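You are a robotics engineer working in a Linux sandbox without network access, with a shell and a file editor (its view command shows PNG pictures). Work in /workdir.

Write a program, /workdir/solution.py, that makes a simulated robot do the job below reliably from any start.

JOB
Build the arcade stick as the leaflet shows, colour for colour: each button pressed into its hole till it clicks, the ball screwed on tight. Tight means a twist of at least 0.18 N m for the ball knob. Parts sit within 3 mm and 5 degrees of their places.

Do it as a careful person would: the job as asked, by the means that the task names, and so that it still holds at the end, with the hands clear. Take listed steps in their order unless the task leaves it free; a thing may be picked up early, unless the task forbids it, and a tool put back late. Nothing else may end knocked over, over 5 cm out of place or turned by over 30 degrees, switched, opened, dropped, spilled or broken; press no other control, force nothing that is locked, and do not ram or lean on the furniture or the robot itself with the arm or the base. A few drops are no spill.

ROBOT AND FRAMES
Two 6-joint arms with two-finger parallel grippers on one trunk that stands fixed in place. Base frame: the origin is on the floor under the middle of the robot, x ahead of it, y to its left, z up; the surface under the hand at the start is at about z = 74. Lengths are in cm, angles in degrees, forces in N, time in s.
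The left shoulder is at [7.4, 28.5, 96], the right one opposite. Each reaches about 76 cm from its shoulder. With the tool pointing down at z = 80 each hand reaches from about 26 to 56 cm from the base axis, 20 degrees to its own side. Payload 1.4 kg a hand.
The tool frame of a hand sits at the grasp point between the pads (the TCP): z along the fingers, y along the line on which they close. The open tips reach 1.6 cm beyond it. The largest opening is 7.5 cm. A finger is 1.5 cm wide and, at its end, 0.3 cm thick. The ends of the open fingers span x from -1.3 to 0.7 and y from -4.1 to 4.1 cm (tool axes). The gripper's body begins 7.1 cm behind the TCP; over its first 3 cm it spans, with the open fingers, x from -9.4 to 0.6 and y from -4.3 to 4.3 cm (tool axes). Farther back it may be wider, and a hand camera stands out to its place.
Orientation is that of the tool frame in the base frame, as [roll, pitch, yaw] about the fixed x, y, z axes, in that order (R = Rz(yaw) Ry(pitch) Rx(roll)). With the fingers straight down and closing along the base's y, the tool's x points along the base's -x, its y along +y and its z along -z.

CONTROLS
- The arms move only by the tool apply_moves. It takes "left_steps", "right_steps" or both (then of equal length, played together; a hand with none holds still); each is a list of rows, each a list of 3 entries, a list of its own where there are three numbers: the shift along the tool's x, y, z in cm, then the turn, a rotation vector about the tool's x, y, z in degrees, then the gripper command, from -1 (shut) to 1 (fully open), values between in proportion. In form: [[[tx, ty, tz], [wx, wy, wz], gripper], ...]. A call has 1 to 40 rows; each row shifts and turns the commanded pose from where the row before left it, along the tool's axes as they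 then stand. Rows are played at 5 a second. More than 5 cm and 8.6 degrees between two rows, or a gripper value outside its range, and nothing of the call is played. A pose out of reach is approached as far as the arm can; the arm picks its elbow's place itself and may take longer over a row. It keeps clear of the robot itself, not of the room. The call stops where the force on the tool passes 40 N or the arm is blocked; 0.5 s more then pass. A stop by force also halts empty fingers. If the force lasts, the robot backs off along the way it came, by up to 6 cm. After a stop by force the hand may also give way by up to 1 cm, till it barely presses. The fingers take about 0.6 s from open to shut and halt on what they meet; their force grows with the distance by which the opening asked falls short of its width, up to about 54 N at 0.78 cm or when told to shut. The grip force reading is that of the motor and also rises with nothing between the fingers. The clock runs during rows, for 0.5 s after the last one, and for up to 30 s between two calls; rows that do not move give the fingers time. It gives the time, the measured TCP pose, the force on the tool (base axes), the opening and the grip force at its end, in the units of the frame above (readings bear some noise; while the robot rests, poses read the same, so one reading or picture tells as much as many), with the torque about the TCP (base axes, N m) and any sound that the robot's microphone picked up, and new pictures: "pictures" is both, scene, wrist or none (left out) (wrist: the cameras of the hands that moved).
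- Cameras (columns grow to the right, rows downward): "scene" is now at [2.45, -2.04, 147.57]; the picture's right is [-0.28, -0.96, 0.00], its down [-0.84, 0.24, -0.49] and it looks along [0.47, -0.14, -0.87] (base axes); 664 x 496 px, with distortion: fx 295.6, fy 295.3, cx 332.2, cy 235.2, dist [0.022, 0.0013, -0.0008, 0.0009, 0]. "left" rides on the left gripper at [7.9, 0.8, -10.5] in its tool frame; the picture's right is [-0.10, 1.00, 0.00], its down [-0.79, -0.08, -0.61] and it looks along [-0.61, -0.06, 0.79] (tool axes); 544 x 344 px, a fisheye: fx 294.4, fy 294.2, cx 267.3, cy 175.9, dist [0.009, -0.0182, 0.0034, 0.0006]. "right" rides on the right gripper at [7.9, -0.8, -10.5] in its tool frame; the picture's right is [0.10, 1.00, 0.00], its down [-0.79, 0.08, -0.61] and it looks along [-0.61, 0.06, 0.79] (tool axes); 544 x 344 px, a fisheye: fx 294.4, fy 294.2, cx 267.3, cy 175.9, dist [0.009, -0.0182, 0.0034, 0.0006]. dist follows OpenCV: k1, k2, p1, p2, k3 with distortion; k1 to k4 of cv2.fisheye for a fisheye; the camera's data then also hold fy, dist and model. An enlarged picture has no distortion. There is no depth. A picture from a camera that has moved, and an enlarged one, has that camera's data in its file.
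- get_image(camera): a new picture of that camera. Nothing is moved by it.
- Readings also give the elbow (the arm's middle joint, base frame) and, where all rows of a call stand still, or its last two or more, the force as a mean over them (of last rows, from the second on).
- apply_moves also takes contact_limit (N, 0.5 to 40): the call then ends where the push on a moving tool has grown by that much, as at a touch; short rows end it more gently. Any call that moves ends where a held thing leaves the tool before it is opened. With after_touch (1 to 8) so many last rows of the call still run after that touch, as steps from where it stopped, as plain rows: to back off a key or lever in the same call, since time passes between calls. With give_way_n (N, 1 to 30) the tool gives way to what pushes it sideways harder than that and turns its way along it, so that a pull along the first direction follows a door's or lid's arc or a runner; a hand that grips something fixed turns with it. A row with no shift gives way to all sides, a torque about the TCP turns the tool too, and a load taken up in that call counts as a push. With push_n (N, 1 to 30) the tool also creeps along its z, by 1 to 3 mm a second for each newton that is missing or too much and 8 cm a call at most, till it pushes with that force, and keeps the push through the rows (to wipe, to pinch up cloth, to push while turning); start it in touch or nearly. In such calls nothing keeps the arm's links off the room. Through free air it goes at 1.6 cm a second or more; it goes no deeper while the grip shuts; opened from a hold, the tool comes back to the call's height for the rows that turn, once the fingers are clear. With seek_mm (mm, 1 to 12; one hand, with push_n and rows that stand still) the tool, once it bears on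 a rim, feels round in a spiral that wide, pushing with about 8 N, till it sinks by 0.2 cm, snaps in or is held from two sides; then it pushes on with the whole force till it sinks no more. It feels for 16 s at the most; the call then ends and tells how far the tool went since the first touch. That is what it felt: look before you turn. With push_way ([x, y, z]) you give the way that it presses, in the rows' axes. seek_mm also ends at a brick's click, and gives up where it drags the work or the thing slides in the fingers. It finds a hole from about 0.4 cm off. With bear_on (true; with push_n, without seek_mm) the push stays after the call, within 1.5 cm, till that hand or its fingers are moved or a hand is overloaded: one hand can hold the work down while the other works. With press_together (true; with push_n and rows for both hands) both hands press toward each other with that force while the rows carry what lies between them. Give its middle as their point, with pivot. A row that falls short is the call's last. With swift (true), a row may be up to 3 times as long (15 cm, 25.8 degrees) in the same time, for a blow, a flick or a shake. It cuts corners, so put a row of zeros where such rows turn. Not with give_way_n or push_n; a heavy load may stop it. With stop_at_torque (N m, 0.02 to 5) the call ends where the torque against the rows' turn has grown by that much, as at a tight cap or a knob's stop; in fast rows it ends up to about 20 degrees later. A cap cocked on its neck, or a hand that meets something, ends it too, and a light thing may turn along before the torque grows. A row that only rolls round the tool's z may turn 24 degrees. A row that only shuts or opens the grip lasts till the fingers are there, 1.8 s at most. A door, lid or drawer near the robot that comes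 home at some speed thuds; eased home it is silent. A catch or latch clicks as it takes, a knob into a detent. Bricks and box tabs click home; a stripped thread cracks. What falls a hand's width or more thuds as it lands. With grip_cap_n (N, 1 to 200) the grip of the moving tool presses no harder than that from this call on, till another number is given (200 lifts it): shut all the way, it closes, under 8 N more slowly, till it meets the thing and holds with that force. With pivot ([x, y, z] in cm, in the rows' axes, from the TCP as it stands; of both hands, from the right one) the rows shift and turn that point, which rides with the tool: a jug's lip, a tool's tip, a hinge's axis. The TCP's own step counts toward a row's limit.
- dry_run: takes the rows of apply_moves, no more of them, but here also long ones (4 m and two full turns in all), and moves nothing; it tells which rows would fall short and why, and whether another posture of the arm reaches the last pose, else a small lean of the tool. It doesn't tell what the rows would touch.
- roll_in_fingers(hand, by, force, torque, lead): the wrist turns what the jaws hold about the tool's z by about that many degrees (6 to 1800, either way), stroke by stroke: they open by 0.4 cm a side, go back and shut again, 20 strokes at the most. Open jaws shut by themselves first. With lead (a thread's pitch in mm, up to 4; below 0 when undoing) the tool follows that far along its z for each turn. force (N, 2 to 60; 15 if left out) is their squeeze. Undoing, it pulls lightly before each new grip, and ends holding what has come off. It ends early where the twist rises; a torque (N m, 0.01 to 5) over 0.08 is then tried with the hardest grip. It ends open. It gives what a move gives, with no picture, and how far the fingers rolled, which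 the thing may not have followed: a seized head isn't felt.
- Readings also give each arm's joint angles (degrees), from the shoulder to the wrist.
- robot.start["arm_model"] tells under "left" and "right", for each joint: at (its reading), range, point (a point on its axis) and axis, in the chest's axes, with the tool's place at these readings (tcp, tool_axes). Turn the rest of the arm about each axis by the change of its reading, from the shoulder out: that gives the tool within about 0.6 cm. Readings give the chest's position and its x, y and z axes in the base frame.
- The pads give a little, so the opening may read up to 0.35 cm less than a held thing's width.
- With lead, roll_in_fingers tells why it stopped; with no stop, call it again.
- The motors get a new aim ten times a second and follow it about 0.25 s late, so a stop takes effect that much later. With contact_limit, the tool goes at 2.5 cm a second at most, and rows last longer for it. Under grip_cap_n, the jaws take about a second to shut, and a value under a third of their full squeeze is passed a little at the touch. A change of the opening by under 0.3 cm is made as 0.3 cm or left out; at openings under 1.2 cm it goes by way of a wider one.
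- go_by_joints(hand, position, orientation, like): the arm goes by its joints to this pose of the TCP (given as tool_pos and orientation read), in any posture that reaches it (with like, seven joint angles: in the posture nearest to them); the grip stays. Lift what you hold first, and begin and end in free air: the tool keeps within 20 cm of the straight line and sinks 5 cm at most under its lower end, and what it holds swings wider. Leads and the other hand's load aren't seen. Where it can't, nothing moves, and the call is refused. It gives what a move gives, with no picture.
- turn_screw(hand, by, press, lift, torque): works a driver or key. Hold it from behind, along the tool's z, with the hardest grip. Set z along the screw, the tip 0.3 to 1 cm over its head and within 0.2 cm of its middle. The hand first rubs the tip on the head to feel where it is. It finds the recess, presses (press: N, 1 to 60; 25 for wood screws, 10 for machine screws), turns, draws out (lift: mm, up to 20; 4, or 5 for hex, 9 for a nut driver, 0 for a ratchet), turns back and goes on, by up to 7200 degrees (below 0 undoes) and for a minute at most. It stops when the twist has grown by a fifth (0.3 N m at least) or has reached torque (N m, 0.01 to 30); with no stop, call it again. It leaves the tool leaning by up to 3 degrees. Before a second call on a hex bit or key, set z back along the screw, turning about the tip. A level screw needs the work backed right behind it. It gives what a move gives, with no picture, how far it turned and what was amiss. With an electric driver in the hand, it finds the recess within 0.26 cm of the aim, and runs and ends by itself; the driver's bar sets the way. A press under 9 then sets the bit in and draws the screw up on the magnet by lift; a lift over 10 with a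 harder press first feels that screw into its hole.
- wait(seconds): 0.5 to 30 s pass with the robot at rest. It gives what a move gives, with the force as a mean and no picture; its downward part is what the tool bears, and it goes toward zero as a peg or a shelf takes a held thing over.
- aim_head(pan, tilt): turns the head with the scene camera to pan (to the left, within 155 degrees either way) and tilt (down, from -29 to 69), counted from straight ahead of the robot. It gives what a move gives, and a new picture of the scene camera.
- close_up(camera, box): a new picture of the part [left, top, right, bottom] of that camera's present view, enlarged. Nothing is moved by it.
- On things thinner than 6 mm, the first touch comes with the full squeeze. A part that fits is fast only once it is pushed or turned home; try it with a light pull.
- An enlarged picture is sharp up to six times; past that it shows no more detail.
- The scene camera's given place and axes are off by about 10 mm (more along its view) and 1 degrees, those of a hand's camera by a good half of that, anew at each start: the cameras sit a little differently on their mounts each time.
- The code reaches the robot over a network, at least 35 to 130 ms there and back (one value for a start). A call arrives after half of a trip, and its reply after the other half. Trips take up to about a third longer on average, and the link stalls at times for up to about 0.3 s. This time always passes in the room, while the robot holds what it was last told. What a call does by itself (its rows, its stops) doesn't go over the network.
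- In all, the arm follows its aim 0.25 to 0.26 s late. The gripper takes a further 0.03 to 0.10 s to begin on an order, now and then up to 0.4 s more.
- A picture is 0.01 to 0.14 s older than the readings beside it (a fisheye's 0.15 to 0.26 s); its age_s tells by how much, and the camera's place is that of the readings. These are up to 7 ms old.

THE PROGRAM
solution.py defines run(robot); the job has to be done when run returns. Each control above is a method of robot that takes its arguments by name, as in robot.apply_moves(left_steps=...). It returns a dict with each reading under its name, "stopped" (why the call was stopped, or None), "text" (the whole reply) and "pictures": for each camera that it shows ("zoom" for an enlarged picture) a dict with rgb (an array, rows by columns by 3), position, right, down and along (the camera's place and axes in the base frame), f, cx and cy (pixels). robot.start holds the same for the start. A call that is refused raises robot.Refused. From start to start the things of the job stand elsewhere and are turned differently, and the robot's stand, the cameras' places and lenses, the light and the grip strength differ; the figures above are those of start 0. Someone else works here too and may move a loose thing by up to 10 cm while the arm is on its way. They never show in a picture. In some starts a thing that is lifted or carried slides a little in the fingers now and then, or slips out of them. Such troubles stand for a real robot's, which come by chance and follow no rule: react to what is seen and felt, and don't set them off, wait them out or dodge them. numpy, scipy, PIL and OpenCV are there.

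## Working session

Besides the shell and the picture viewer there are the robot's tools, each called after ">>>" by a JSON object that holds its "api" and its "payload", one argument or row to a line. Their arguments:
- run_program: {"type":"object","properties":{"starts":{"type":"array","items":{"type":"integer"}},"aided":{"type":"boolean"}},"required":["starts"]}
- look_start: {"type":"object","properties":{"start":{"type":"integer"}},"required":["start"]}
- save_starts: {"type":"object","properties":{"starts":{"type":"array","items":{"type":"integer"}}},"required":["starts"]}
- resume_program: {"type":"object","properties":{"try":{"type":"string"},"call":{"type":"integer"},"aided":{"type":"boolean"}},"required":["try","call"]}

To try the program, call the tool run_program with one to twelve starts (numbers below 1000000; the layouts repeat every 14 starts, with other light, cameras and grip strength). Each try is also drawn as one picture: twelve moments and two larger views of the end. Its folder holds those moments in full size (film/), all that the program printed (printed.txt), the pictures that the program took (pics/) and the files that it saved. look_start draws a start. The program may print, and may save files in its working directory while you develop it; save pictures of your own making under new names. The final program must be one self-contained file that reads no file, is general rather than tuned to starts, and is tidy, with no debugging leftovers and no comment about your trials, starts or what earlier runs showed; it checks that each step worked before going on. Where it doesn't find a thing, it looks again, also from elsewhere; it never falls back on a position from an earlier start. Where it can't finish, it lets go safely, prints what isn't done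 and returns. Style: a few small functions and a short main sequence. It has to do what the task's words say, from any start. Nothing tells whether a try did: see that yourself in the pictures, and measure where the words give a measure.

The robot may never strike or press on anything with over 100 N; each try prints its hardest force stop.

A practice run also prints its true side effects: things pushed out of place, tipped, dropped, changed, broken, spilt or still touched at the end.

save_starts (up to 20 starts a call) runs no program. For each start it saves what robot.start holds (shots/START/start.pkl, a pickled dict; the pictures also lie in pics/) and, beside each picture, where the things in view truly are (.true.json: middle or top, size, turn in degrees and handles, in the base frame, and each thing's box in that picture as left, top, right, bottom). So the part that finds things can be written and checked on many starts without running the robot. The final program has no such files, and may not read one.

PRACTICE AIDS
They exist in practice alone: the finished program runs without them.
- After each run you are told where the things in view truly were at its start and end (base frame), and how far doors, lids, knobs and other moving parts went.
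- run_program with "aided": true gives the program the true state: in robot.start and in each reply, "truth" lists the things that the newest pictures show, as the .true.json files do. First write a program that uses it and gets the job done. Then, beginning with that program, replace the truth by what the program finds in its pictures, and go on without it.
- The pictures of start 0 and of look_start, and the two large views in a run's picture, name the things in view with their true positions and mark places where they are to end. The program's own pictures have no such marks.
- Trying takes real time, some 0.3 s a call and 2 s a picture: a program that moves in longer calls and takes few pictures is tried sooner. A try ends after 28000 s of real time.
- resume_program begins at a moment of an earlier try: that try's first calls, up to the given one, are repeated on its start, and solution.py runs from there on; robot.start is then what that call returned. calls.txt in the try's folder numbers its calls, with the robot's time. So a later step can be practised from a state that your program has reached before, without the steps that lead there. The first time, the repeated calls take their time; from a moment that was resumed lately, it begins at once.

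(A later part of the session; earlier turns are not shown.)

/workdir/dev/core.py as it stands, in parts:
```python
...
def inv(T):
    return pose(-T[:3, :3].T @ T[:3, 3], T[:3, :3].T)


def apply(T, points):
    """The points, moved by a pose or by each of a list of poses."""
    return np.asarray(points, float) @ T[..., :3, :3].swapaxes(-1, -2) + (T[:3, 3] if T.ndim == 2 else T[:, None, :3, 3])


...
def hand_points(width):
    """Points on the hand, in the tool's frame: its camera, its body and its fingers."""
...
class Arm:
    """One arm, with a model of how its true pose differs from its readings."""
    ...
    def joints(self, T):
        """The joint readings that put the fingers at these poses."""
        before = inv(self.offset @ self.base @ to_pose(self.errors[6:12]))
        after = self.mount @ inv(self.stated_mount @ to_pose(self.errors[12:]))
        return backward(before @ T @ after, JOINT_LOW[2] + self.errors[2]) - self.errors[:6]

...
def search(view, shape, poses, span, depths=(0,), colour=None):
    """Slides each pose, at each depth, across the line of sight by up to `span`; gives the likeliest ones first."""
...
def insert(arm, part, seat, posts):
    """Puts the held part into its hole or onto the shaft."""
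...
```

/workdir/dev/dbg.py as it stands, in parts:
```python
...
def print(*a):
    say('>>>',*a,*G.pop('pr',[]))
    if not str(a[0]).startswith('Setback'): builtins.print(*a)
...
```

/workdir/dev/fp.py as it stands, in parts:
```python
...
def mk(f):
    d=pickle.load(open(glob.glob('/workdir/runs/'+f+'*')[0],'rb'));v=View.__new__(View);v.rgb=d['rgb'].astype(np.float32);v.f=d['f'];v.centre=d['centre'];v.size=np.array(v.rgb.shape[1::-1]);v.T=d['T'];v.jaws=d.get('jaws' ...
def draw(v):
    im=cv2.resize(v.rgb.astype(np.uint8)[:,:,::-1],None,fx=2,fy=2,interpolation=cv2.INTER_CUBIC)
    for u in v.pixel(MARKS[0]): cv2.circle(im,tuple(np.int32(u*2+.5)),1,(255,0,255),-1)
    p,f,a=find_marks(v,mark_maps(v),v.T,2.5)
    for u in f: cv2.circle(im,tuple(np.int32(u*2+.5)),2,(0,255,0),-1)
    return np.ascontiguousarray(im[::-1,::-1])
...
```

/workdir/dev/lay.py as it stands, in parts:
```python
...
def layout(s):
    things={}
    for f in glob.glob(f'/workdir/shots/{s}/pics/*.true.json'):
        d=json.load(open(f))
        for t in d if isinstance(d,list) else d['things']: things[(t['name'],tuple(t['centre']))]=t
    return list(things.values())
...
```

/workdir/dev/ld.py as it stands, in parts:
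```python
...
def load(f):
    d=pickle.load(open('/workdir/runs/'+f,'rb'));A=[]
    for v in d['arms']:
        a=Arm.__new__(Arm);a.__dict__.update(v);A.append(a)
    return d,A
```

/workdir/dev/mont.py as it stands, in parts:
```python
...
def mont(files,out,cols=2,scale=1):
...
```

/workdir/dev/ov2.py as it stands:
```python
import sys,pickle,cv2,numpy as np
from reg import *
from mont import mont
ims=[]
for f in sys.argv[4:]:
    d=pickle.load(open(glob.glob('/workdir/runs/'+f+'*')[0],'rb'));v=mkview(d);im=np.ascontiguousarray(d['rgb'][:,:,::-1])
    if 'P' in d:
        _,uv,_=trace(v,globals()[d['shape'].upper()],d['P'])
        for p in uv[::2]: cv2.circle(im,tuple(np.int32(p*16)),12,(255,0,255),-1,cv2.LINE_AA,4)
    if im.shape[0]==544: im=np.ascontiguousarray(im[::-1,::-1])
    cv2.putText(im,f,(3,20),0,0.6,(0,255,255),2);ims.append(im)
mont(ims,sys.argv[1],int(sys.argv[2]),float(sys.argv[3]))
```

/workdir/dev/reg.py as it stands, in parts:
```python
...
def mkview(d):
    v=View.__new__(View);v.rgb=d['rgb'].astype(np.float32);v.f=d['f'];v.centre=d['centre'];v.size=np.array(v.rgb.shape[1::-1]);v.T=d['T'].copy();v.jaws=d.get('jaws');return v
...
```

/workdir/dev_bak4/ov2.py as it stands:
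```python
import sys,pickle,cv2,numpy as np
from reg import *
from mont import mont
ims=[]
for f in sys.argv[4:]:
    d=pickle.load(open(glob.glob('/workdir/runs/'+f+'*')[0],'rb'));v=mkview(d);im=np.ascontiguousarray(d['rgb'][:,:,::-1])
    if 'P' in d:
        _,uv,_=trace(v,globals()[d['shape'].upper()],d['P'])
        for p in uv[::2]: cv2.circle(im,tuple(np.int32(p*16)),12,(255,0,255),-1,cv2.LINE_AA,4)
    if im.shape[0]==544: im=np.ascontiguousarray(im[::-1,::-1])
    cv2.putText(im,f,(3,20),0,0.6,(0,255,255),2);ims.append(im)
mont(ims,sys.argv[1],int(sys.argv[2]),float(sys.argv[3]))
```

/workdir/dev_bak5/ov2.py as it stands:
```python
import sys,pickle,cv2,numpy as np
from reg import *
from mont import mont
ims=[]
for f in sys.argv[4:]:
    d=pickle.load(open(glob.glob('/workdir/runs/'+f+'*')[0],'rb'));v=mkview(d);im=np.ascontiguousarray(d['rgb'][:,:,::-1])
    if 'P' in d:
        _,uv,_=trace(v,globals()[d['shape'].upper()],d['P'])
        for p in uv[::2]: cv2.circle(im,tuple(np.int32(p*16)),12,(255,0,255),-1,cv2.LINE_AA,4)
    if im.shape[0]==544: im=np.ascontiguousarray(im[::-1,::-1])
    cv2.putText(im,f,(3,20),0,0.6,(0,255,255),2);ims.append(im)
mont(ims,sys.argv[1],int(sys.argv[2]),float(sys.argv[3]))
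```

```bash
cd /workdir/runs/029_start48; grep -n "== blue ball" dbg.txt | head -3; sed -n "$(grep -n '== blue ball' dbg.txt | head -1 | cut -d: -f1),+50p" dbg.txt | cut -c1-260; grep -A3 leaflet dbg.txt
```

```text
262:== blue ball [0.  7.8 0. ] call 646 t 885.1 wall 1562
== blue ball [0.  7.8 0. ] call 646 t 885.1 wall 1562
    k0 find_case marks 471 cam z 68.9 [-0. -0.  0.  0.  0.  0.]
    k121 seated blue ball none 0.20 0.05 [0.   7.85 4.42] d [0.   0.05 0.25] tilt 0.1 (array([ -6.6, -24.8,  -3.4]), 0, 156.0)
    survey r(-3,-2) r(0,1) y(-4,-9) y(1,-3) g(-4,2) g(1,-6) w(-44,-26) w(-44,-36) w(-2,-6) w(1,-10) b(-7,-25) o(-2,-2) o(-2,9) o(0,1)
    k122 inspect blue ball OK 0.80 0.97 [ -6.47 -24.9   -3.56] d [ 0.2  -0.3  -0.13] tilt 0.0 (array([ -6.6, -24.8,  -3.4]), 0, 156.0)
  plan right lean 52 from [ -6.56 -24.86  -5.1 ] to None
    k123 find_part blue ball OK 0.98 0.92 [ -6.52 -24.95  -3.31] d [ 0.04 -0.09  0.12] tilt 0.1 (array([ -6.6, -24.8,  -3.4]), 0, 156.0)
    k124 find_part blue ball OK 0.95 0.79 [ -6.65 -24.84  -3.42] d [-0.09  0.01  0.01] tilt 0.8 (array([ -6.6, -24.8,  -3.4]), 0, 156.0)
    picked tool [ -7.07 -24.85  -3.24] dq [-0.1   0.6   0.29 -0.58  0.09  0.06] F [-0.1, -0.8, 2.0] w 3.35 21.7
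    k125 find_panel marks 64 cam z 8.4 
      offset [0. 0. 0.] [0. 0. 0.]
    feel 1.43 12 foot [ 0.36 -0.08  1.52] | 2.4(0.8) 2.2(1.2) 1.9(1.0) 1.5(2.4) 1.5(0.4) 1.5(1.0) 1.4(3.1) 1.5(4.2) 1.4(4.1,0.5:1) 1.4(3.6,1:2) 1.4(3.2,1.5:0)
>>> Setback: the case is not where it was.
    k0 find_case marks 469 cam z 68.9 [-0.    0.   -0.   -0.   -0.01 -0.  ]
    k126 seated blue ball none 0.17 0.04 [0.01 7.83 4.42] d [0.01 0.03 0.26] tilt 0.1 (array([ -6.2, -24.8,  -3.4]), 0, 156.0)
    survey r(-3,-2) r(0,1) y(-4,-9) y(1,-3) g(-4,2) g(1,-6) w(-44,-26) w(-44,-36) w(-2,-6) w(1,-10) b(-6,-25) o(-2,-2) o(-2,9) o(0,1)
    k127 inspect blue ball OK 0.79 0.98 [ -6.09 -24.92  -3.58] d [ 0.12 -0.32 -0.15] tilt 0.0 (array([ -6.2, -24.8,  -3.4]), 0, 156.0)
  plan right lean 52 from [ -6.2  -24.86  -5.1 ] to None
    k128 find_part blue ball OK 0.98 0.91 [ -6.18 -24.94  -3.29] d [ 0.02 -0.08  0.14] tilt 0.1 (array([ -6.2, -24.8,  -3.4]), 0, 156.0)
    k129 find_part blue ball OK 0.95 0.76 [ -6.29 -24.9   -3.44] d [-0.09 -0.04 -0.01] tilt 0.9 (array([ -6.2, -24.8,  -3.4]), 0, 156.0)
    picked tool [ -6.6  -24.82  -3.15] dq [-0.21  0.32  0.2  -0.04  0.39 -0.03] F [-0.2, 0.1, 1.3] w 3.35 21.3
    k130 find_panel marks 64 cam z 8.4 
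      offset [0. 0. 0.] [0. 0. 0.]
    feel 1.47 10 foot [ 0.49 -0.03  1.68] | 2.1(0.4) 1.9(0.6) 1.6(0.6) 1.6(1.6) 1.5(2.3) 1.5(2.8) 1.5(3.2,0.5:1) 1.5(2.7,1:2) 1.5(2.3,1.5:-0)
>>> Setback: the case is not where it was.
    k0 find_case marks 469 cam z 68.9 [-0.   -0.    0.    0.    0.01  0.  ]
    k131 seated blue ball none 0.18 0.03 [0.   7.77 4.45] d [ 0.   -0.03  0.28] tilt 0.1 (array([ -5.6, -24.8,  -3.4]), 0, 156.0)
    survey r(-3,-2) r(0,1) y(-4,-9) y(1,-3) g(-4,2) g(1,-6) w(-44,-26) w(-44,-26) w(-44,-36) w(-2,-6) w(1,-10) b(-6,-25) o(-2,-2) o(-2,9) o(0,1)
    k132 inspect blue ball OK 0.82 0.97 [ -5.5  -24.93  -3.55] d [ 0.12 -0.33 -0.12] tilt 0.0 (array([ -5.6, -24.8,  -3.4]), 0, 156.0)
  plan right lean 52 from [ -5.59 -24.89  -5.1 ] to None
    k133 find_part blue ball OK 0.98 0.91 [ -5.57 -24.97  -3.29] d [ 0.02 -0.08  0.14] tilt 0.1 (array([ -5.6, -24.8,  -3.4]), 0, 156.0)
    k134 find_part blue ball OK 0.95 0.79 [ -5.66 -24.86  -3.43] d [-0.07  0.03  0.  ] tilt 0.8 (array([ -5.6, -24.8,  -3.4]), 0, 156.0)
    picked tool [ -6.1  -24.9   -3.28] dq [-0.01  0.58  0.24 -0.58  0.17  0.09] F [0.4, 0.3, 1.4] w 3.35 21.9
    k135 find_panel marks 74 cam z 8.2 
      offset [0. 0. 0.] [0. 0. 0.]
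    feel 1.45 12 foot [ 0.5  -0.01  1.52] | 2.3(3.2) 2.1(0.5) 1.9(0.5) 1.5(0.7) 1.5(1.7) 1.5(2.5) 1.4(4.3) 1.4(4.2) 1.5(3.9,0.5:-2) 1.4(3.4,1:-2) 1.4(3.1,1.5:-3)
>>> Setback: the case is not where it was.
    k0 find_case marks 467 cam z 68.9 [ 0.  0. -0.  0. -0.  0.]
    k136 seated blue ball none 0.18 0.06 [0.   7.84 4.42] d [0.   0.04 0.26] tilt 0.1 (array([ -5.1, -24.8,  -3.4]), 0, 156.0)
    survey r(-3,-2) r(0,1) y(-4,-9) y(1,-3) g(-4,2) g(1,-5) w(-44,-26) w(-44,-36) w(-44,-26) w(-2,-6) w(1,-10) b(-5,-25) o(-2,-2) o(-2,9) o(0,1)
    k137 inspect blue ball OK 0.77 0.96 [ -4.97 -24.91  -3.56] d [ 0.21 -0.31 -0.12] tilt 0.0 (array([ -5.1, -24.8,  -3.4]), 0, 156.0)
  plan right lean 52 from [ -5.06 -24.86  -5.1 ] to None
    k138 find_part blue ball OK 0.97 0.90 [ -5.02 -24.91  -3.28] d [ 0.04 -0.05  0.16] tilt 0.1 (array([ -5.1, -24.8,  -3.4]), 0, 156.0)
    k139 find_part blue ball OK 0.95 0.71 [ -5.13 -24.86  -3.44] d [-0.06  0.   -0.01] tilt 0.9 (array([ -5.1, -24.8,  -3.4]), 0, 156.0)
    picked tool [ -5.51 -24.79  -3.  ] dq [-0.07  0.66  0.12 -0.3   0.14  0.16] F [0.6, -0.1, 1.6] w 3.35 21.7
    k140 find_panel marks 57 cam z 8.6 
      offset [0. 0. 0.] [0. 0. 0.]
    feel 1.52 10 foot [0.38 0.01 1.56] | 2.1(0.4) 1.9(0.4) 1.6(0.5) 1.6(1.6) 1.5(2.7) 1.5(3.9) 1.5(3.7,0.5:-3) 1.6(3.6,1:-4) 1.5(2.9,1.5:-5)
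>>> Setback: the case is not where it was.
    k0 find_case marks 472 cam z 68.9 [-0.  0.  0. -0.  0. -0.]
    k141 seated blue ball none 0.18 0.05 [0.01 7.84 4.42] d [0.01 0.04 0.26] tilt 0.1 (array([ -4.8, -24.7,  -3.4]), 0, 157.0)
leaflet ['red', 'yellow', 'green', 'white', 'green', 'red', 'white', 'yellow'] case [63.54 -0.93 79.88]
  left 5 [-0.34  0.22  0.44 -0.38  0.65 -3.73]
  right 5 [-0.22 -0.01 -0.16  1.47  0.77 -4.4 ]
== red button [1.6 0.8 0. ] call 52 t 67.7 wall 145
```

```bash
cd /workdir/dev; export OMP_NUM_THREADS=1; cat > /tmp/x.py <<'E'
from fp import *
ims=[]
for k in ('125','130','140'):
    v=mk('029_start48/k'+k);ims.append(draw(v))
mont(ims,'/tmp/a.png',3,.5)
E
PYTHONPATH=. python3 /tmp/x.py; for s in /workdir/runs/029_start*; do echo $s; awk '/== blue ball/{f=1} f&&/plan|find_panel marks/' $s/dbg.txt | head -4 | cut -c1-100; done
```

```text
/workdir/runs/029_start42
  plan right lean 36 from [-22.44 -15.75  -6.  ] to None
    k117 find_panel marks 152 cam z 11.2 
    k119 find_panel marks 176 cam z 9.5 
/workdir/runs/029_start43
/workdir/runs/029_start44
  plan left lean 40 from [-27.93 -17.31  -6.  ] to None
    k119 find_panel marks 271 cam z 11.2 
    k121 find_panel marks 274 cam z 9.9 
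/workdir/runs/029_start45
  plan right lean 48 from [-13.5  -20.04  -5.1 ] to None
    k123 find_panel marks 103 cam z 9.9 
    k125 find_panel marks 139 cam z 8.1 
/workdir/runs/029_start46
  plan right lean 44 from [ -1.96 -24.08  -5.1 ] to None
    k122 find_panel marks 96 cam z 10.5 
    k124 find_panel marks 130 cam z 8.4 
/workdir/runs/029_start47
  plan right lean 44 from [ -6.86 -25.04  -5.1 ] to None
    k117 find_panel marks 94 cam z 10.1 
    k119 find_panel marks 117 cam z 8.3 
/workdir/runs/029_start48
  plan right lean 52 from [ -6.56 -24.86  -5.1 ] to None
    k125 find_panel marks 64 cam z 8.4 
  plan right lean 52 from [ -6.2  -24.86  -5.1 ] to None
    k130 find_panel marks 64 cam z 8.4 
/workdir/runs/029_start50
  plan left lean 56 from [-11.47 -25.55  -5.1 ] to None
    k131 find_panel marks 170 cam z 6.4 
    k133 find_panel marks 168 cam z 5.7 
/workdir/runs/029_start51
  plan right lean 52 from [ -2.73 -19.84  -5.1 ] to (array([-20., -12.,  -6.]), array([0., 0., 1.]))
  plan left lean 44 from [-19.73 -11.68  -6.  ] to None
    k136 find_panel marks 178 cam z 10.0 
    k138 find_panel marks 198 cam z 8.0 
/workdir/runs/029_start53
  plan right lean 48 from [ -1.34 -26.99  -5.1 ] to None
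    k194 find_panel marks 85 cam z 9.5 
    k196 find_panel marks 109 cam z 7.7 
/workdir/runs/029_start54
  plan right lean 40 from [-18.06 -28.96  -6.  ] to None
    k130 find_panel marks 103 cam z 10.4 
    k132 find_panel marks 118 cam z 8.9 
/workdir/runs/029_start55
  plan right lean 52 from [ -4.76 -21.56  -5.1 ] to None
    k123 find_panel marks 98 cam z 8.4 
    k125 find_panel marks 130 cam z 6.7 Traceback (most recent call last):
  File "/tmp/x.py", line 1, in <module>
    from fp import *
  File "/workdir/dev/fp.py", line 1, in <module>
    from core import *
  File "/workdir/dev/core.py", line 9, in <module>
    import cv2
ModuleNotFoundError: No module named 'cv2'
```

View /tmp/a.png

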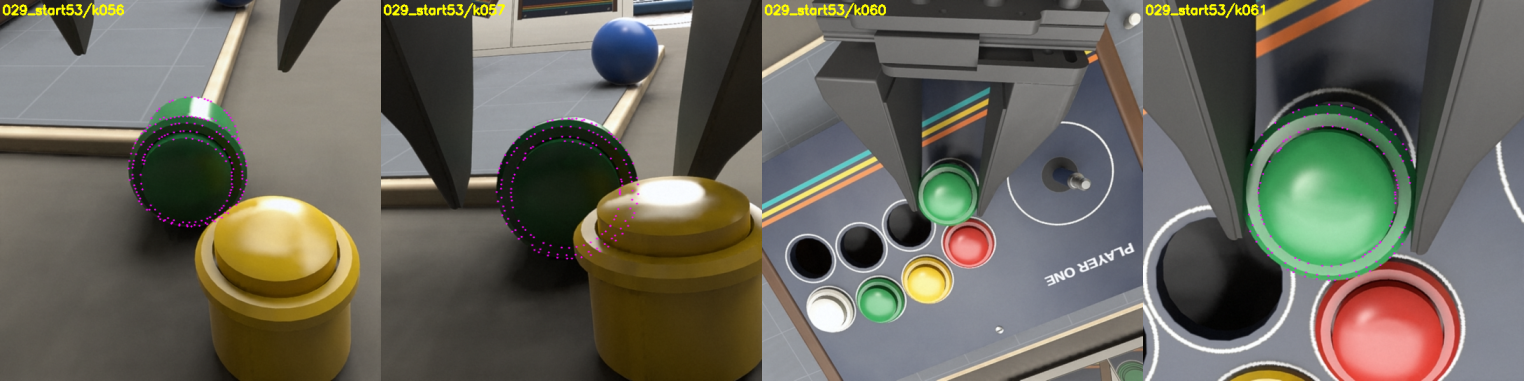

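```bash
cd /workdir/dev; export OMP_NUM_THREADS=1; cp /tmp/x.py x.py; python3 x.py
```

```text
(no output)
```

View /tmp/a.png

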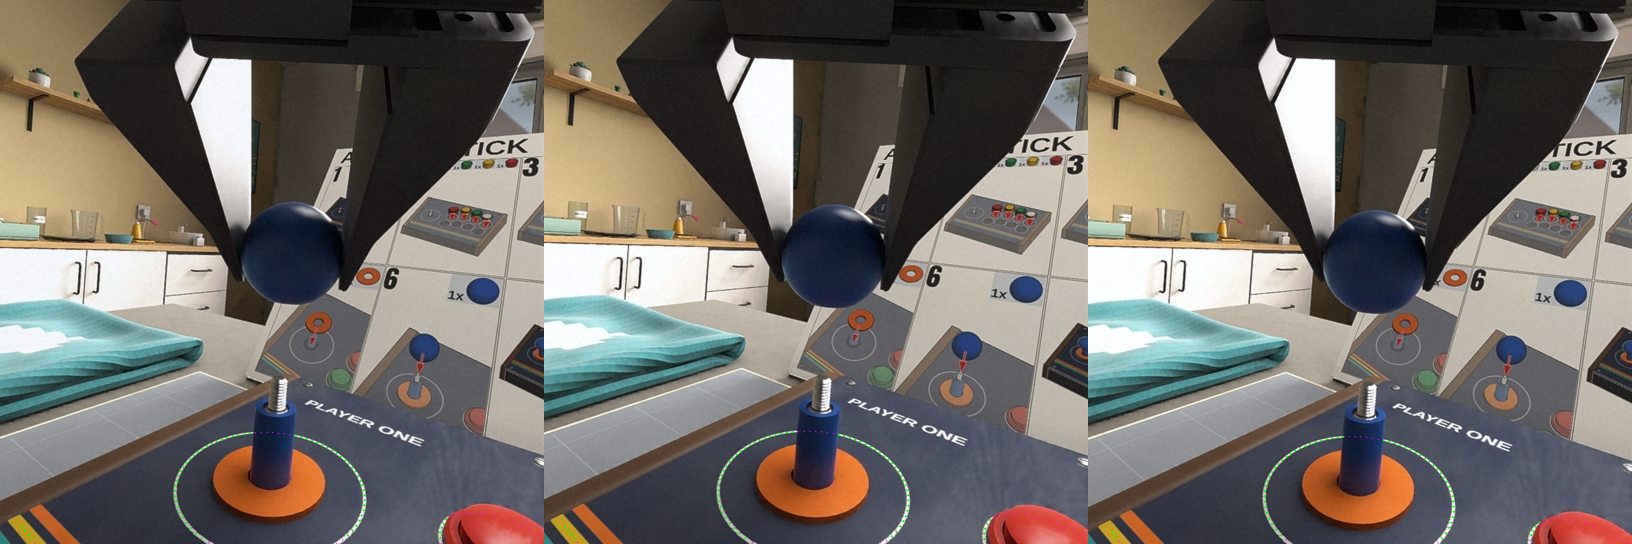

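```bash
cd /workdir/runs; for s in 029_start*; do echo "== $s $(grep -A2 leaflet $s/dbg.txt | tail -2 | tr '\n' ' ')"; grep find_hold $s/dbg.txt | python3 -c "
import sys,re
for l in sys.stdin:
    m=re.search(r' d \[(.*?)\] tilt ([\d.]+)',l);d=[float(x) for x in m[1].split()]
    if max(map(abs,d))>.38 or float(m[2])>5 or 'none' in l: print('  ',l.split('(')[0].strip()[:130])
" | head -8; grep '  stroke' $s/dbg.txt | awk '{printf "%s/%s ", $2,$4}'; echo; done
```

```text
== 029_start42   left 5 [ 0.81  0.24  0.37  1.05 -2.16 -2.52]   right 7 [ 0.12  0.01 -0.31 -3.02 -0.25  2.49] 
right/44 0.00/36 0.13/25 0.13/25 0.07/25 0.08/25 0.05/25 0.04/25 0.06/25 0.03/25 0.10/25 0.07/25 0.10/25 -0.01/25 0.01/25 0.04/25 0.13/25 0.03/25 0.08/25 0.08/25 0.09/25 0.11/25 0.18/25 -0.06/36 0.07/25 0.17/25 0.09/36 0.17/25 0.56/36 0.47/36 
== 029_start43   left 5 [-0.22  0.13 -0.3   0.72  1.47  1.94]   right 6 [-0.69 -0.21 -0.75 -5.84  1.89  4.36] 

== 029_start44   left 5 [-0.26  0.18  0.18  3.03  1.05 -0.88]   right 5 [-0.5   0.09  0.55  0.03  1.77 -3.25] 
left/48 0.07/36 0.00/25 0.10/25 0.03/25 0.08/25 0.11/25 0.04/25 0.03/25 -0.06/25 0.05/25 0.07/25 0.12/25 0.10/25 0.06/25 0.10/25 0.10/25 0.04/25 0.04/25 0.03/25 0.07/25 0.08/25 0.09/25 -0.02/25 0.01/25 0.20/25 0.49/36 0.42/36 
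== 029_start45   left 4 [ 0.6   0.17  0.21  0.26 -2.16  0.25]   right 5 [-0.57  0.04  0.54 -2.85  2.85  6.  ] 
left/56 0.02/36 0.08/25 0.12/25 0.10/25 0.15/25 0.03/36 0.04/25 0.14/25 0.15/25 0.05/36 0.13/25 0.17/25 0.02/36 0.15/25 0.04/36 0.06/25 0.02/25 0.12/25 0.17/25 0.06/36 0.14/25 0.06/25 0.18/25 -0.03/36 0.10/25 0.12/25 0.12/25 0.09/25 0.11/25 0.13/25 0.53/25 left/56 0.34/36 0.23/36 0.21/36 0.93/36 0.64/36 
== 029_start46   left 5 [-0.21  0.34  0.05 -2.77  1.58  1.25]   right 6 [-0.11  0.24 -0.63 -6.3  -0.42 -2.32] 
left/48 0.05/36 0.03/25 0.02/25 0.09/25 -0.04/25 0.02/25 0.03/25 0.07/25 0.03/25 0.07/25 0.06/25 0.05/25 0.01/25 0.07/25 0.04/25 0.08/25 0.03/25 0.08/25 0.07/25 0.03/25 0.12/25 0.05/25 0.01/25 -0.02/25 0.30/25 0.40/36 0.58/36 
== 029_start47   left 5 [-0.87 -0.16 -0.06  2.03  2.07 -1.67]   right 6 [-0.66 -0.17  0.41 -2.    0.25 -6.31] 
left/36 0.05/36 0.05/25 0.05/25 0.08/25 0.06/25 0.08/25 0.04/25 0.04/25 0.02/25 0.01/25 0.05/25 0.05/25 0.03/25 0.04/25 0.06/25 0.06/25 0.03/25 0.05/25 0.03/25 0.00/25 0.02/25 0.03/25 0.04/25 0.04/25 0.10/25 0.25/25 0.45/36 0.55/36 
== 029_start48   left 5 [-0.34  0.22  0.44 -0.38  0.65 -3.73]   right 5 [-0.22 -0.01 -0.16  1.47  0.77 -4.4 ] 

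== 029_start50   left 5 [-0.05  0.13  0.48 -0.06 -0.32 -1.98]   right 4 [ 0.25  0.54  0.06  3.36 -0.45  5.56] 
   k113 find_hold blue sleeve OK 0.95 0.93 [-0.12  7.8   7.68] d [-0.19  0.03  0.06] tilt 5.6
   k115 find_hold blue sleeve OK 0.99 0.91 [0.09 7.78 5.35] d [ 0.19 -0.03 -0.08] tilt 5.3
left/56 0.12/36 0.10/25 0.03/25 0.13/25 0.04/25 0.08/25 0.01/25 0.08/25 0.05/25 0.10/25 0.10/25 0.07/25 0.09/25 0.09/25 0.13/25 0.08/25 0.17/25 0.03/36 0.13/25 0.02/25 0.07/25 0.07/25 0.08/25 0.06/25 0.04/25 0.09/25 0.16/25 0.27/36 0.24/36 0.68/36 0.35/36 
== 029_start51   left 5 [ 0.27  0.04 -0.25  1.75 -0.4  -2.14]   right 4 [ 0.42  0.51  0.24 -1.98  0.15 -3.17] 
left/56 0.10/36 0.00/25 0.04/25 0.04/25 0.05/25 0.12/25 -0.02/25 0.07/25 0.11/25 0.05/25 0.04/25 0.04/25 0.05/25 0.08/25 0.01/25 -0.01/25 0.04/25 0.12/25 0.01/25 0.08/25 0.03/25 0.06/25 0.06/25 0.06/25 0.25/25 0.34/36 0.26/36 0.38/36 0.40/36 
== 029_start53   left 5 [ 0.48  0.24 -0.46  0.48 -0.84  0.25]   right 7 [ 0.66 -0.    0.35 -0.51 -1.98 -2.84] 
left/40 0.04/36 0.11/25 -0.03/25 0.11/25 0.12/25 0.14/25 0.12/25 0.14/25 0.06/25 0.09/25 0.05/25 0.14/25 0.14/25 0.11/25 0.10/25 0.04/25 0.15/25 0.12/36 0.12/25 0.09/25 0.11/25 0.04/25 0.14/25 0.07/25 0.01/25 0.31/25 0.39/36 0.81/36 
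== 029_start54   left 5 [ 0.21  0.24  0.37  2.37 -1.35 -3.08]   right 7 [-0.23  0.17 -0.48  5.82  1.09 -2.76] 
left/36 0.09/36 0.07/25 0.05/25 0.07/25 0.09/25 0.05/25 0.11/25 0.01/25 0.03/25 0.14/25 0.03/25 0.07/25 0.04/25 0.01/25 0.05/25 0.04/25 0.09/25 0.04/25 0.01/25 0.10/25 0.08/25 0.04/25 0.12/25 0.00/25 0.08/25 0.16/25 0.50/36 0.43/36 
== 029_start55   left 4 [-0.15 -0.03  0.35 -0.69  2.37  0.88]   right 5 [ 0.22 -0.16 -0.07 -3.88 -1.9  -2.59] 
left/56 0.07/36 0.09/25 0.07/25 0.01/25 0.08/25 0.06/25 0.12/25 0.09/25 0.10/25 -0.03/25 0.04/25 0.09/25 0.07/25 -0.01/25 0.05/25 0.09/25 0.03/25 0.08/25 0.07/25 0.03/25 0.04/25 0.07/25 0.05/25 0.08/25 0.01/25 -0.01/25 0.17/25 0.22/36 0.39/36 0.29/36 0.14/36 0.13/25 0.21/25 0.24/36 0.38/36 0.54/36 
```

```bash
cd /workdir/dev; grep -n "leeway\|JOINT_LOW" m*.py dbg.py tp*.py; cat tp2.py; cat lay.py; ls ../shots; grep -h "plan " ../runs/029_start{45,53,54,55}/dbg.txt | cut -c1-140
```

```text
m3_arm.py:6:JOINT_LOW = np.array([-123, -63, 33, -86, -83, -116.0])
m3_arm.py:65:def leeway(q):
m3_arm.py:67:    return np.minimum(q - JOINT_LOW, JOINT_HIGH - q).min(-1)
m3_arm.py:125:        return backward(before @ T @ after, JOINT_LOW[2] + self.errors[2]) - self.errors[:6]
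m3_arm.py:170:        self.play(np.clip(self.joints(np.array(path)), JOINT_LOW, JOINT_HIGH))
m6_plan.py:33:    slack = np.minimum(leeway(q), leeway(arm.joints(shifted(tools, 4 * UP))) + 1)
m7_hand.py:11:        reachable = [q for q in arm.joints(np.array(poses)) if leeway(q) > 6]
from tp import *
for s,sh in ((4,SLEEVE),(12,BUTTON),(11,BUTTON),(3,BUTTON),(13,BUTTON)):
  arms,parts=setup(s);p=[p for p in parts if p.shape is sh and p.T[2,2]<.5][0]
  h,d=HOLDS[sh];print(s,p.middle,p.T[:3,2])
  for T in p.likenesses:
    for a in arms:
        g=SPINS@np.linalg.inv([inv(tool_pose(UP*h,0,l,d)) for l in LEANS])[:,None]
        c=awkwardness(a,T@g,2*sh.radius+1.7,FIXTURES).min(1)
        print('  ',a.side[0],*[f'{l}:{x:.1f}' for l,x in zip(LEANS,c) if x<99])
import json,glob,numpy as np
def layout(s):
    things={}
    for f in glob.glob(f'/workdir/shots/{s}/pics/*.true.json'):
        d=json.load(open(f))
        for t in d if isinstance(d,list) else d['things']: things[(t['name'],tuple(t['centre']))]=t
    return list(things.values())
if __name__=='__main__':
  for s in range(14):
    L=layout(s);c=[t for t in L if 'case' in t['name']][0]
    print(s,'case',c['centre'][:2],c['yaw'],len(L))
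    print('   ',' '.join(f"{t['name'].split()[-1][:3]}({t['centre'][0]:.0f},{t['centre'][1]:.0f}{',z%.1f'%t['foot_top_z'][0] if t['foot_top_z'][0]>74.1 else ''}{',LY%d'%t['yaw'] if t['tilt']>10 else ''})" for t in sorted(L,key=lambda t:-t['centre'][1]) if t['name'].split()[-1] in('button','sleeve','washer','knob')))
0
1
10
11
12
13
2
3
4
5
6
7
8
9
  plan right lean 44 from [-20.6    8.12  -6.  ] to None
  plan right lean 48 from [-27.08   7.11  -6.  ] to None
  plan right lean 44 from [-23.26  -4.61  -6.  ] to None
  plan right lean 40 from [-21.68  19.61  -6.  ] to None
  plan right lean 40 from [-23.19 -26.99  -6.  ] to None
  plan right lean 40 from [-13.89 -27.25  -5.1 ] to None
  plan right lean 48 from [-13.17  26.82  -5.1 ] to None
  plan right lean 76 from [ -7.46 -28.83  -4.57] to (array([-6.3,  0. ,  0. ]), array([0., 0., 1.]))
  plan right lean 40 from [-6.36  0.6   0.  ] to None
  plan left lean 44 from [-18.34  25.7   -6.  ] to None
  plan left lean 44 from [-6.78 24.02 -4.3 ] to None
  plan right lean 48 from [-13.5  -20.04  -5.1 ] to None
  plan right lean 40 from [-24.13   7.97  -6.  ] to None
  plan right lean 40 from [-16.3   24.63  -5.1 ] to None
  plan right lean 40 from [-23.86  17.87  -6.  ] to None
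  plan right lean 32 from [-13.99   9.45  -5.1 ] to None
  plan right lean 48 from [-18.14 -27.57  -4.57] to None
  plan right lean 48 from [-17.41 -27.91  -4.56] to None
  plan right lean 48 from [-17.22 -28.32  -4.56] to None
  plan left lean 40 from [-21.43 -13.64  -6.  ] to None
  plan right lean 32 from [-25.92  -3.28  -6.  ] to None
  plan right lean 24 from [-23.27 -31.56  -6.  ] to None
  plan left lean 36 from [-18.97   4.15  -6.  ] to None
  plan left lean 28 from [-7.54 23.7  -4.3 ] to None
  plan right lean 48 from [ -1.34 -26.99  -5.1 ] to None
  plan right lean 36 from [-13.98   3.14  -5.1 ] to None
  plan right lean 40 from [-13.98  22.08  -5.1 ] to None
  plan right lean 32 from [-21.68  -1.83  -6.  ] to None
  plan right lean 28 from [-26.61  10.59  -6.  ] to None
  plan right lean 40 from [ -6.3  -28.51  -4.56] to None
  plan right lean 76 from [ -8.08 -29.18  -4.57] to (array([-6.3,  5. ,  0. ]), array([0., 0., 1.]))
  plan right lean 32 from [-6.31  4.47  0.  ] to None
  plan right lean 28 from [ -7.57 -20.55  -5.1 ] to None
  plan right lean 24 from [-20.86  12.02  -6.  ] to None
  plan right lean 20 from [-16.38 -23.35  -5.1 ] to None
  plan left lean 32 from [-21.29   7.01  -6.  ] to None
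  plan left lean 32 from [-22.81  13.24  -6.  ] to None
  plan left lean 28 from [-6.77 24.03 -4.3 ] to None
  plan right lean 40 from [-18.06 -28.96  -6.  ] to None
  plan right lean 44 from [-26.26  10.23  -6.  ] to None
  plan right lean 48 from [-27.62  16.47  -6.  ] to None
  plan right lean 44 from [-25.64  -6.08  -6.  ] to None
  plan right lean 40 from [-28.48  25.95  -6.  ] to None
  plan right lean 40 from [-22.87 -19.8   -6.  ] to None
  plan right lean 76 from [ -4.39 -29.16  -4.56] to (array([-6.3,  0. ,  0. ]), array([0., 0., 1.]))
  plan right lean 40 from [-6.47 -0.19  0.  ] to None
  plan right lean 40 from [-16.09  19.4   -5.1 ] to None
  plan right lean 40 from [-11.76 -24.56  -5.1 ] to None
  plan left lean 44 from [-27.22   4.83  -6.  ] to None
  plan left lean 44 from [-6.79 24.01 -4.3 ] to None
  plan right lean 52 from [ -4.76 -21.56  -5.1 ] to None
```

```bash
cd /workdir/dev; cat tp.py; grep -n "  plan \|feel\|>>>" ../runs/029_start54/dbg.txt | sed -n 1,30p | cut -c1-230
```

```text
from core import *
from lay import layout
import pickle,sys,time
np.set_printoptions(precision=1,suppress=True,linewidth=200)
class R: pass
def setup(s,seed=None):
    r=R();r.start=pickle.load(open(f'/workdir/shots/{s}/start.pkl','rb'))
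    L=layout(s);c=[t for t in L if 'case' in t['name']][0]
    case=pose(np.r_[c['centre'][:2],80],turn(UP*(c['yaw']+90)));tc=inv(case)
    arms=[Arm(r,x) for x in('left','right')]
    for a in arms:
        a.base=tc@a.shoulder
        if seed is not None: a.errors[:6]=np.random.default_rng(seed).normal(size=6)*[.5,.7,.7,2.5,1.5,2]
    parts=[]
    for t in L:
        sh={'button':BUTTON,'sleeve':SLEEVE,'washer':WASHER,'knob':BALL}.get(t['name'].split()[-1])
        if sh:
            spot=apply(tc,np.r_[t['centre'][:2],t['foot_top_z'][0]])
            if t['tilt']>10: say=print(s,t['centre'],t['yaw'],t['tilt']) if 0 else 0;spot[2]=floor_z(spot)
            parts.append(Part(sh,'x',sh.resting(spot,(t['yaw']+(90 if sh is BUTTON else 90))) if t['tilt']>10 else pose(spot)))
    return arms,parts
def post(p): return (*p.middle[:2],1.9,p.middle[2]+1.6)
def seated(h): return [(*h[:2],1.6,.25),(*h[:2],1.2,.75)]
if __name__=='__main__':
  for s in map(int,sys.argv[1:]):
    arms,parts=setup(s);done=[];out=[];t0=time.time();rng=np.random.default_rng(s)
    B=[p for p in parts if p.shape is BUTTON];rng.shuffle(B)
    for p,seat in list(zip(B,HOLES))+[([q for q in parts if q.shape is sh][0],STICK) for sh in (SLEEVE,WASHER,BALL)]:
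        o=p.shape.name[:2]+':'
        for leg in range(5):
            posts=FIXTURES+[post(q) for q in parts]+done
            try: arm,hold,T,stop,_=plan(arms,[p],seat,posts)
            except Trouble as e: o+='FAIL';break
            lean=round(angle(inv(hold)[:3,2],-UP))
            if stop is None:
                T=best_spin(arm,pose(seat+UP*LEVELS[p.shape][1]),hold,2*p.shape.radius+SEAT_ROOM,posts)
                c=awkwardness(arm,(T@inv(hold))[None],2*p.shape.radius+SEAT_ROOM,posts)[0]
                o+=f'{arm.side[0]}{lean}[{c:.0f}]';break
            p.T=stop;o+=f'{arm.side[0]}{lean}({p.middle[0]:.0f},{p.middle[1]:.0f}{"L" if stop[2,2]<.5 else ""})'
        out.append(o);parts.remove(p)
        if p.shape is BUTTON: done+=seated(seat)
    print(s,f'{time.time()-t0:.0f}s',*out)
11:  plan right lean 36 from [-13.98   3.14  -5.1 ] to None
22:    feel 0.1 14 foot [0.02 0.02 0.16] | 1.7(1.7) 1.4(0.4) 1.3(0.4) 1.1(0.3) 1.1(1.1) 0.7(0.6) 0.7(0.4) 0.7(0.5) 0.3(0.5,0.5:2) 0.3(0.4) 0.3(0.4) 0.1(0.3,0.5:2) 0.1(0.4)
38:  plan right lean 40 from [-13.98  22.08  -5.1 ] to None
48:    feel -0.01 12 foot [0.05 0.05 0.05] | 1.5(0.8) 1.3(0.5) 1.0(0.6) 0.8(0.3) 0.7(0.5) 0.5(0.9) 0.5(0.9) 0.4(1.0) 0.4(0.5,0.5:2) 0.3(0.4,1:-0) -0.0(0.3,0.5:0)
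64:  plan right lean 32 from [-21.68  -1.83  -6.  ] to None
74:    feel -0.15 9 foot [ 0.02  0.03 -0.13] | 1.2(0.6) 1.1(0.4) 0.9(0.1) 0.7(0.3) 0.4(0.4) 0.3(0.6) 0.2(0.2) -0.2(0.2)
90:  plan right lean 28 from [-26.61  10.59  -6.  ] to None
100:    feel -0.09 9 foot [-0.08 -0.02 -0.36] | 1.6(1.2) 1.2(0.4) 1.0(0.7) 0.7(0.4) 0.6(0.5) 0.5(0.6) 0.3(0.6) -0.1(0.3)
115:  plan right lean 40 from [ -6.3  -28.51  -4.56] to None
120:>>> Setback: the fingers missed the green button.
125:  plan right lean 76 from [ -8.08 -29.18  -4.57] to (array([-6.3,  5. ,  0. ]), array([0., 0., 1.]))
129:    feel 0.93 15 foot [ 0.06 -0.03  1.08] | 2.3(1.9) 2.0(2.2) 1.6(1.4) 1.3(0.5) 1.1(0.7) 1.1(1.4) 1.0(2.4) 1.0(2.9) 1.1(3.0) 1.0(1.4,0.5:-4) 1.0(1.0,1:-4) 0.9(0.5,1.5:-1) 1.0(0.5,1:-4) 0.9(0.6,1.5:-1)
134:  plan right lean 32 from [-6.31  4.47  0.  ] to None
144:    feel -0.05 9 foot [ 0.03 -0.   -0.11] | 1.5(0.9) 1.3(0.2) 1.0(0.9) 0.8(0.8) 0.6(0.8) 0.6(1.0) 0.6(1.1) -0.1(0.3,0.5:-1)
159:  plan right lean 28 from [ -7.57 -20.55  -5.1 ] to None
169:    feel -0.11 10 foot [-0.14  0.   -0.21] | 1.6(0.7) 1.3(0.9) 1.1(0.8) 0.9(1.4) 0.6(0.8) 0.6(0.8) 0.5(0.8) 0.2(1.2) -0.1(1.2)
184:  plan right lean 24 from [-20.86  12.02  -6.  ] to None
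194:    feel -0.37 9 foot [-0.03 -0.03 -0.33] | 1.2(0.7) 1.2(0.4) 0.8(1.1) 0.8(0.3) 0.6(0.3) 0.5(0.4) 0.5(0.4) -0.4(1.2,0.5:-1)
209:  plan right lean 20 from [-16.38 -23.35  -5.1 ] to None
219:    feel -0.07 9 foot [-0.04 -0.01 -0.22] | 1.4(0.7) 1.3(0.5) 1.0(0.5) 0.9(0.5) 0.6(0.5) 0.3(0.3) 0.2(0.5) -0.1(0.6)
235:  plan left lean 32 from [-21.29   7.01  -6.  ] to None
237:>>> Setback: the blue sleeve is not where it was.
243:  plan left lean 32 from [-22.81  13.24  -6.  ] to None
253:    feel -0.19 15 foot [-0.    0.03 -0.46] | 3.0(1.3) 2.8(0.8) 2.6(1.1) 2.5(1.2) 2.0(0.8) 1.9(0.9) 1.6(0.9) 1.4(1.1) 1.2(0.9) 0.9(0.6) 0.4(0.4) 0.3(0.2) 0.2(0.4) -0.2(0.1)
262:  plan left lean 28 from [-6.77 24.03 -4.3 ] to None
272:    feel 0.01 18 foot [ 0.07 -0.06 -0.19] | 3.1(1.4) 2.9(2.1) 2.3(0.2) 2.3(0.9) 1.9(0.7) 1.9(1.1) 1.6(0.7) 1.3(1.2) 1.3(0.7) 1.1(1.0) 1.0(0.9) 0.9(1.0) 0.5(1.4) 0.3(1.5) 0.3(0.9) 0.1(0.8) 0.0(0.8)
283:  plan right lean 40 from [-18.06 -28.96  -6.  ] to None
293:    feel 0.08 8 foot [-0.06 -0.02  0.09] | 1.1(0.1) 1.0(0.6) 0.9(0.9) 0.1(0.5) 0.1(0.2) 0.1(0.3) 0.1(0.2)
338:>>> The arcade stick is built.
```

```bash
cd /workdir/runs; sed -n 111,130p 029_start54/dbg.txt | cut -c1-230; cd ../dev;  python3 ov2.py /tmp/a.png 4 0.7 029_start54/k051 029_start54/k052 029_start54/k053 029_start54/k054 029_start54/k055 029_start54/k056 029_start54/k057 029_start54/k058
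```

```text
    k0 find_case marks 531 cam z 69.1 [ 0.    0.   -0.    0.02 -0.    0.01]
    k49 seated green button none 0.36 0.00 [-2.3  1.4 -0.4] d [-0.   0.   0.1] tilt 2.9 (array([ 1.6,  0.8, -0.7]), 0, -105.0)
    survey r(-8,-20) r(0,1) y(-17,-23) y(1,-2) g(-7,-30) g(2,-6) w(-20,12) w(1,-10) b(-21,7) b(-18,-29) o(-7,23) o(-7,25)
    k50 inspect green button OK 0.85 0.91 [ -6.41 -29.94  -4.27] d [ 0.21 -0.35  0.23] tilt 84.0 (array([ -6.3, -29.9,  -4.4]), 84, -175.0)
  plan right lean 40 from [ -6.3  -28.51  -4.56] to None
    k51 find_part green button OK 0.85 0.83 [ -6.5  -30.49  -4.57] d [-0.18 -0.49 -0.17] tilt 83.8 (array([ -6.3, -29.9,  -4.4]), 84, -175.0)
      settle 14 [-0.15  0.08 -0.46]
    k52 find_part green button OK 0.89 0.80 [ -6.32 -30.14  -4.85] d [ 0.   -0.14 -0.45] tilt 83.6 (array([ -6.3, -29.9,  -4.4]), 84, -175.0)
      settle 14 [-0.25  0.11 -0.71]
>>> Setback: the fingers missed the green button.
    k0 find_case marks 530 cam z 69.1 [ 0.   -0.01 -0.   -0.01  0.    0.  ]
    k53 seated green button none 0.36 0.00 [-2.32  1.4  -0.44] d [-0.02  0.    0.06] tilt 1.3 (array([ 1.6,  0.8, -0.7]), 0, -105.0)
    survey r(-8,-20) r(0,1) y(-17,-23) y(1,-2) g(-7,-29) g(1,-6) w(-20,12) w(1,-10) b(-22,7) b(-18,-29) o(-7,23) o(-7,25)
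    k54 inspect green button OK 0.80 0.98 [ -6.86 -29.8   -4.24] d [ 0.36 -0.51  0.26] tilt 83.6 (array([ -6.9, -29.8,  -4.4]), 84, 50.0)
  plan right lean 76 from [ -8.08 -29.18  -4.57] to (array([-6.3,  5. ,  0. ]), array([0., 0., 1.]))
    k55 find_part green button OK 0.94 0.89 [ -6.67 -30.18  -4.42] d [ 0.09 -0.31 -0.02] tilt 84.0 (array([ -6.9, -29.8,  -4.4]), 84, 50.0)
    k56 find_part green button OK 0.94 0.87 [ -6.78 -29.88  -4.42] d [-0.03 -0.01 -0.02] tilt 83.6 (array([ -6.9, -29.8,  -4.4]), 84, 50.0)
    picked tool [ -6.22 -30.23  -3.64] dq [-0.31  0.44 -0.35  0.14  0.11 -0.05] F [4.4, -0.6, -0.1] w 3.2 22.2
    feel 0.93 15 foot [ 0.06 -0.03  1.08] | 2.3(1.9) 2.0(2.2) 1.6(1.4) 1.3(0.5) 1.1(0.7) 1.1(1.4) 1.0(2.4) 1.0(2.9) 1.1(3.0) 1.0(1.4,0.5:-4) 1.0(1.0,1:-4) 0.9(0.5,1.5:-1) 1.0(0.5,1:-4) 0.9(0.6,1.5:-1)
    k0 find_case marks 518 cam z 69.1 [-0.   -0.    0.   -0.    0.01 -0.  ]
```

View /tmp/a.png

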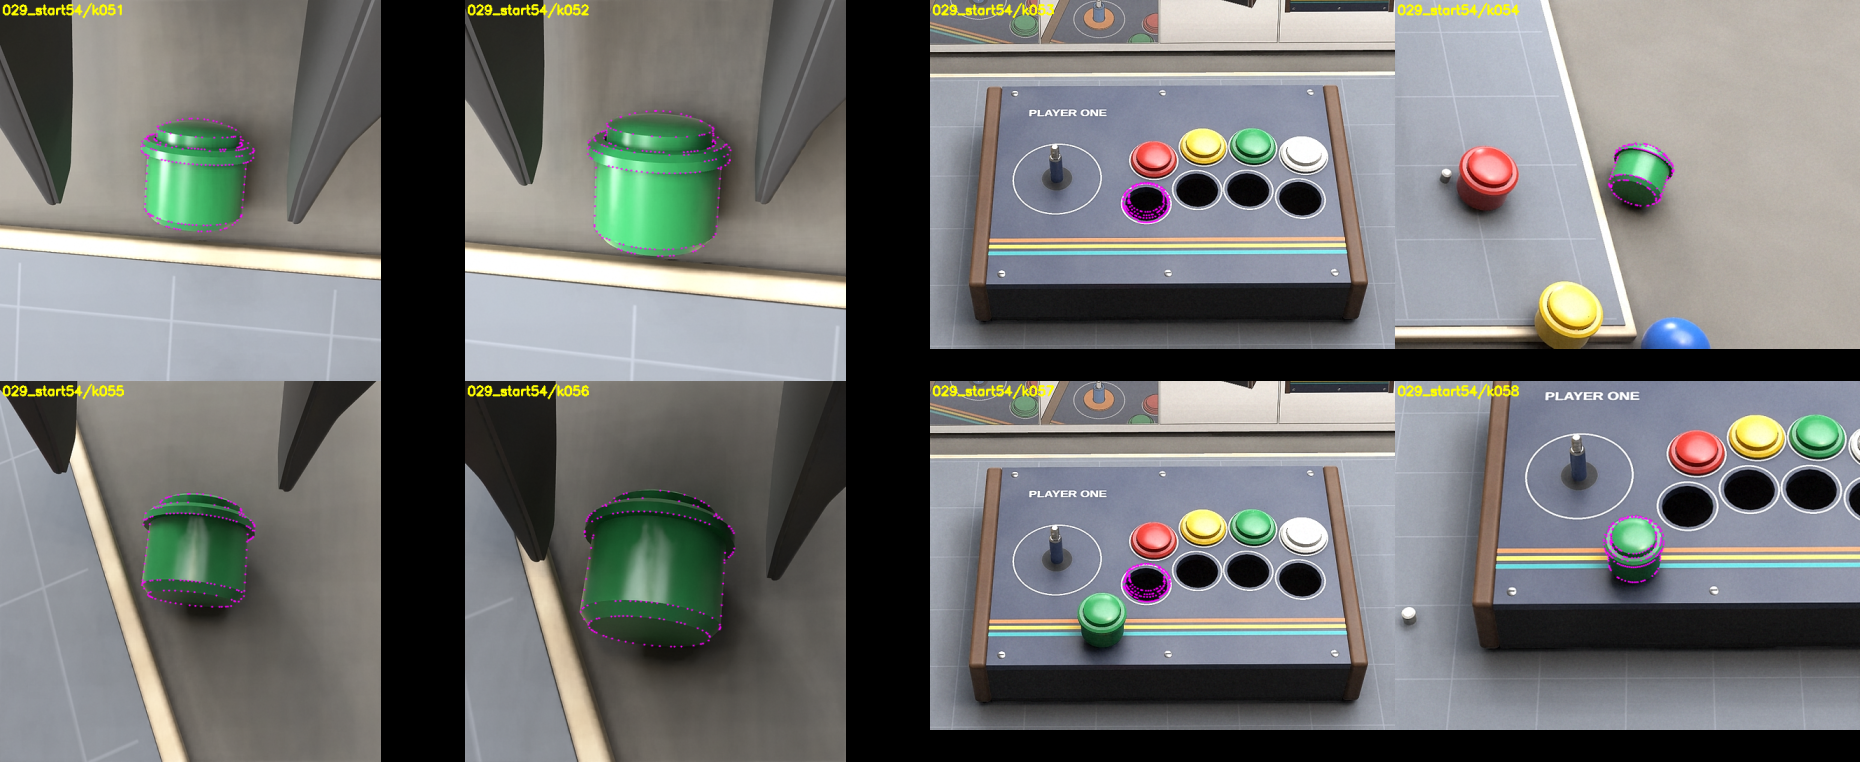

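```bash
cd /workdir/dev; cat > x.py <<'E'
from reg import *
import pickle
def arm_of(run,side):
    f=sorted(glob.glob(f'/workdir/runs/{run}/ck*.pkl'))[0];d=pickle.load(open(f,'rb'))
    a=Arm.__new__(Arm);a.__dict__.update([v for v in d['arms'] if v['side']==side][0]);return a,d
np.set_printoptions(precision=1,suppress=True,linewidth=200)
for run,k in (('029_start54','k052'),('029_start53','k061'),('029_start53','k063')):
    a,d=arm_of(run,'right');v=mkview(pickle.load(open(glob.glob(f'/workdir/runs/{run}/{k}*')[0],'rb')))
    T=v.T@inv(a.mount);q=a.joints(T);print(run,k,'q',q,'err',a.errors[:6],'tool',T[:3,3],T[:3,2],T[:3,0])
    P=apply(T,hand_points(4));print('  lowest',P[np.argsort(P[:,2])[:8]].tolist().__repr__()[:0],P[12:28][np.argsort(P[12:28,2])[:4]], 'case',inv(d['to_case'])[:3,3])
E
python3 x.py; ls ../runs/029_start54 | grep -v "^k\|^ck"; python3 - <<'E'
import sys; sys.path.insert(0,'/workdir/dev')
from lay import layout
for s in (12,11):
  print(s,[(t['name'],t['centre'],t['size']) for t in layout(s) if 'button' not in t['name']])
E
```

```text
029_start54 k052 q [-21.9  68.7  64.8  56.8  40.9  63.7] err [-0.2  0.2 -0.5  5.8  1.1 -2.8] tool [ -6.2 -31.3  -3.2] [ 0.1  0.7 -0.7] [-0.   0.7  0.7]
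  lowest  [[-10.6 -42.9  -4.9]
 [ -7.8 -43.   -4.7]
 [ -4.8 -43.   -4.4]
 [ -2.1 -43.1  -4.2]] case [58.  -3.  80.1]
029_start53 k061 q [  44.7   69.1   50.2   45.4  -42.9 -106.7] err [ 0.7 -0.   0.4 -0.5 -2.  -2.8] tool [-2.8  1.7  3.6] [ 0.6 -0.4 -0.7] [ 0.6 -0.3  0.7]
  lowest  [[-15.    3.7   1.4]
 [-13.6   6.2   1.5]
 [-12.1   8.8   1.5]
 [-10.7  11.2   1.6]] case [58.3 -0.1 81.6]
029_start53 k063 q [  44.6   66.7   50.1   47.5  -42.1 -107.2] err [ 0.7 -0.   0.4 -0.5 -2.  -2.8] tool [-2.7  1.7  5.6] [ 0.6 -0.3 -0.7] [ 0.6 -0.4  0.7]
  lowest  [[-14.9   3.7   3.5]
 [-13.6   6.1   3.6]
 [-12.1   8.7   3.7]
 [-10.7  11.2   3.8]] case [58.3 -0.1 81.6]
calls.txt
dbg.txt
film
film.png
pics
printed.txt
solution.py
12 [('arcade stick case', [58.0, -2.0, 79.2], [27.0, 18.2, 8.6]), ('shaft sleeve', [36.7, 5.0, 75.3], [1.4, 1.3, 2.6]), ('dust washer', [51.2, 22.0, 75.8], [3.8, 3.6, 0.2]), ('ball knob', [39.9, -30.9, 75.7], [3.5, 3.5, 3.3]), ('arcade stick work board', [57.2, -2.0, 74.8], [55.0, 32.0, 1.7])]
11 [('arcade stick case', [58.0, -2.0, 79.2], [27.0, 18.2, 8.6]), ('shaft sleeve', [40.0, 3.2, 75.3], [1.4, 1.3, 2.6]), ('dust washer', [51.2, 22.0, 75.8], [3.8, 3.6, 0.2]), ('ball knob', [56.4, -28.7, 76.6], [3.5, 3.5, 3.3]), ('arcade stick work board', [57.2, -2.0, 74.8], [55.0, 32.0, 1.7])]
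```

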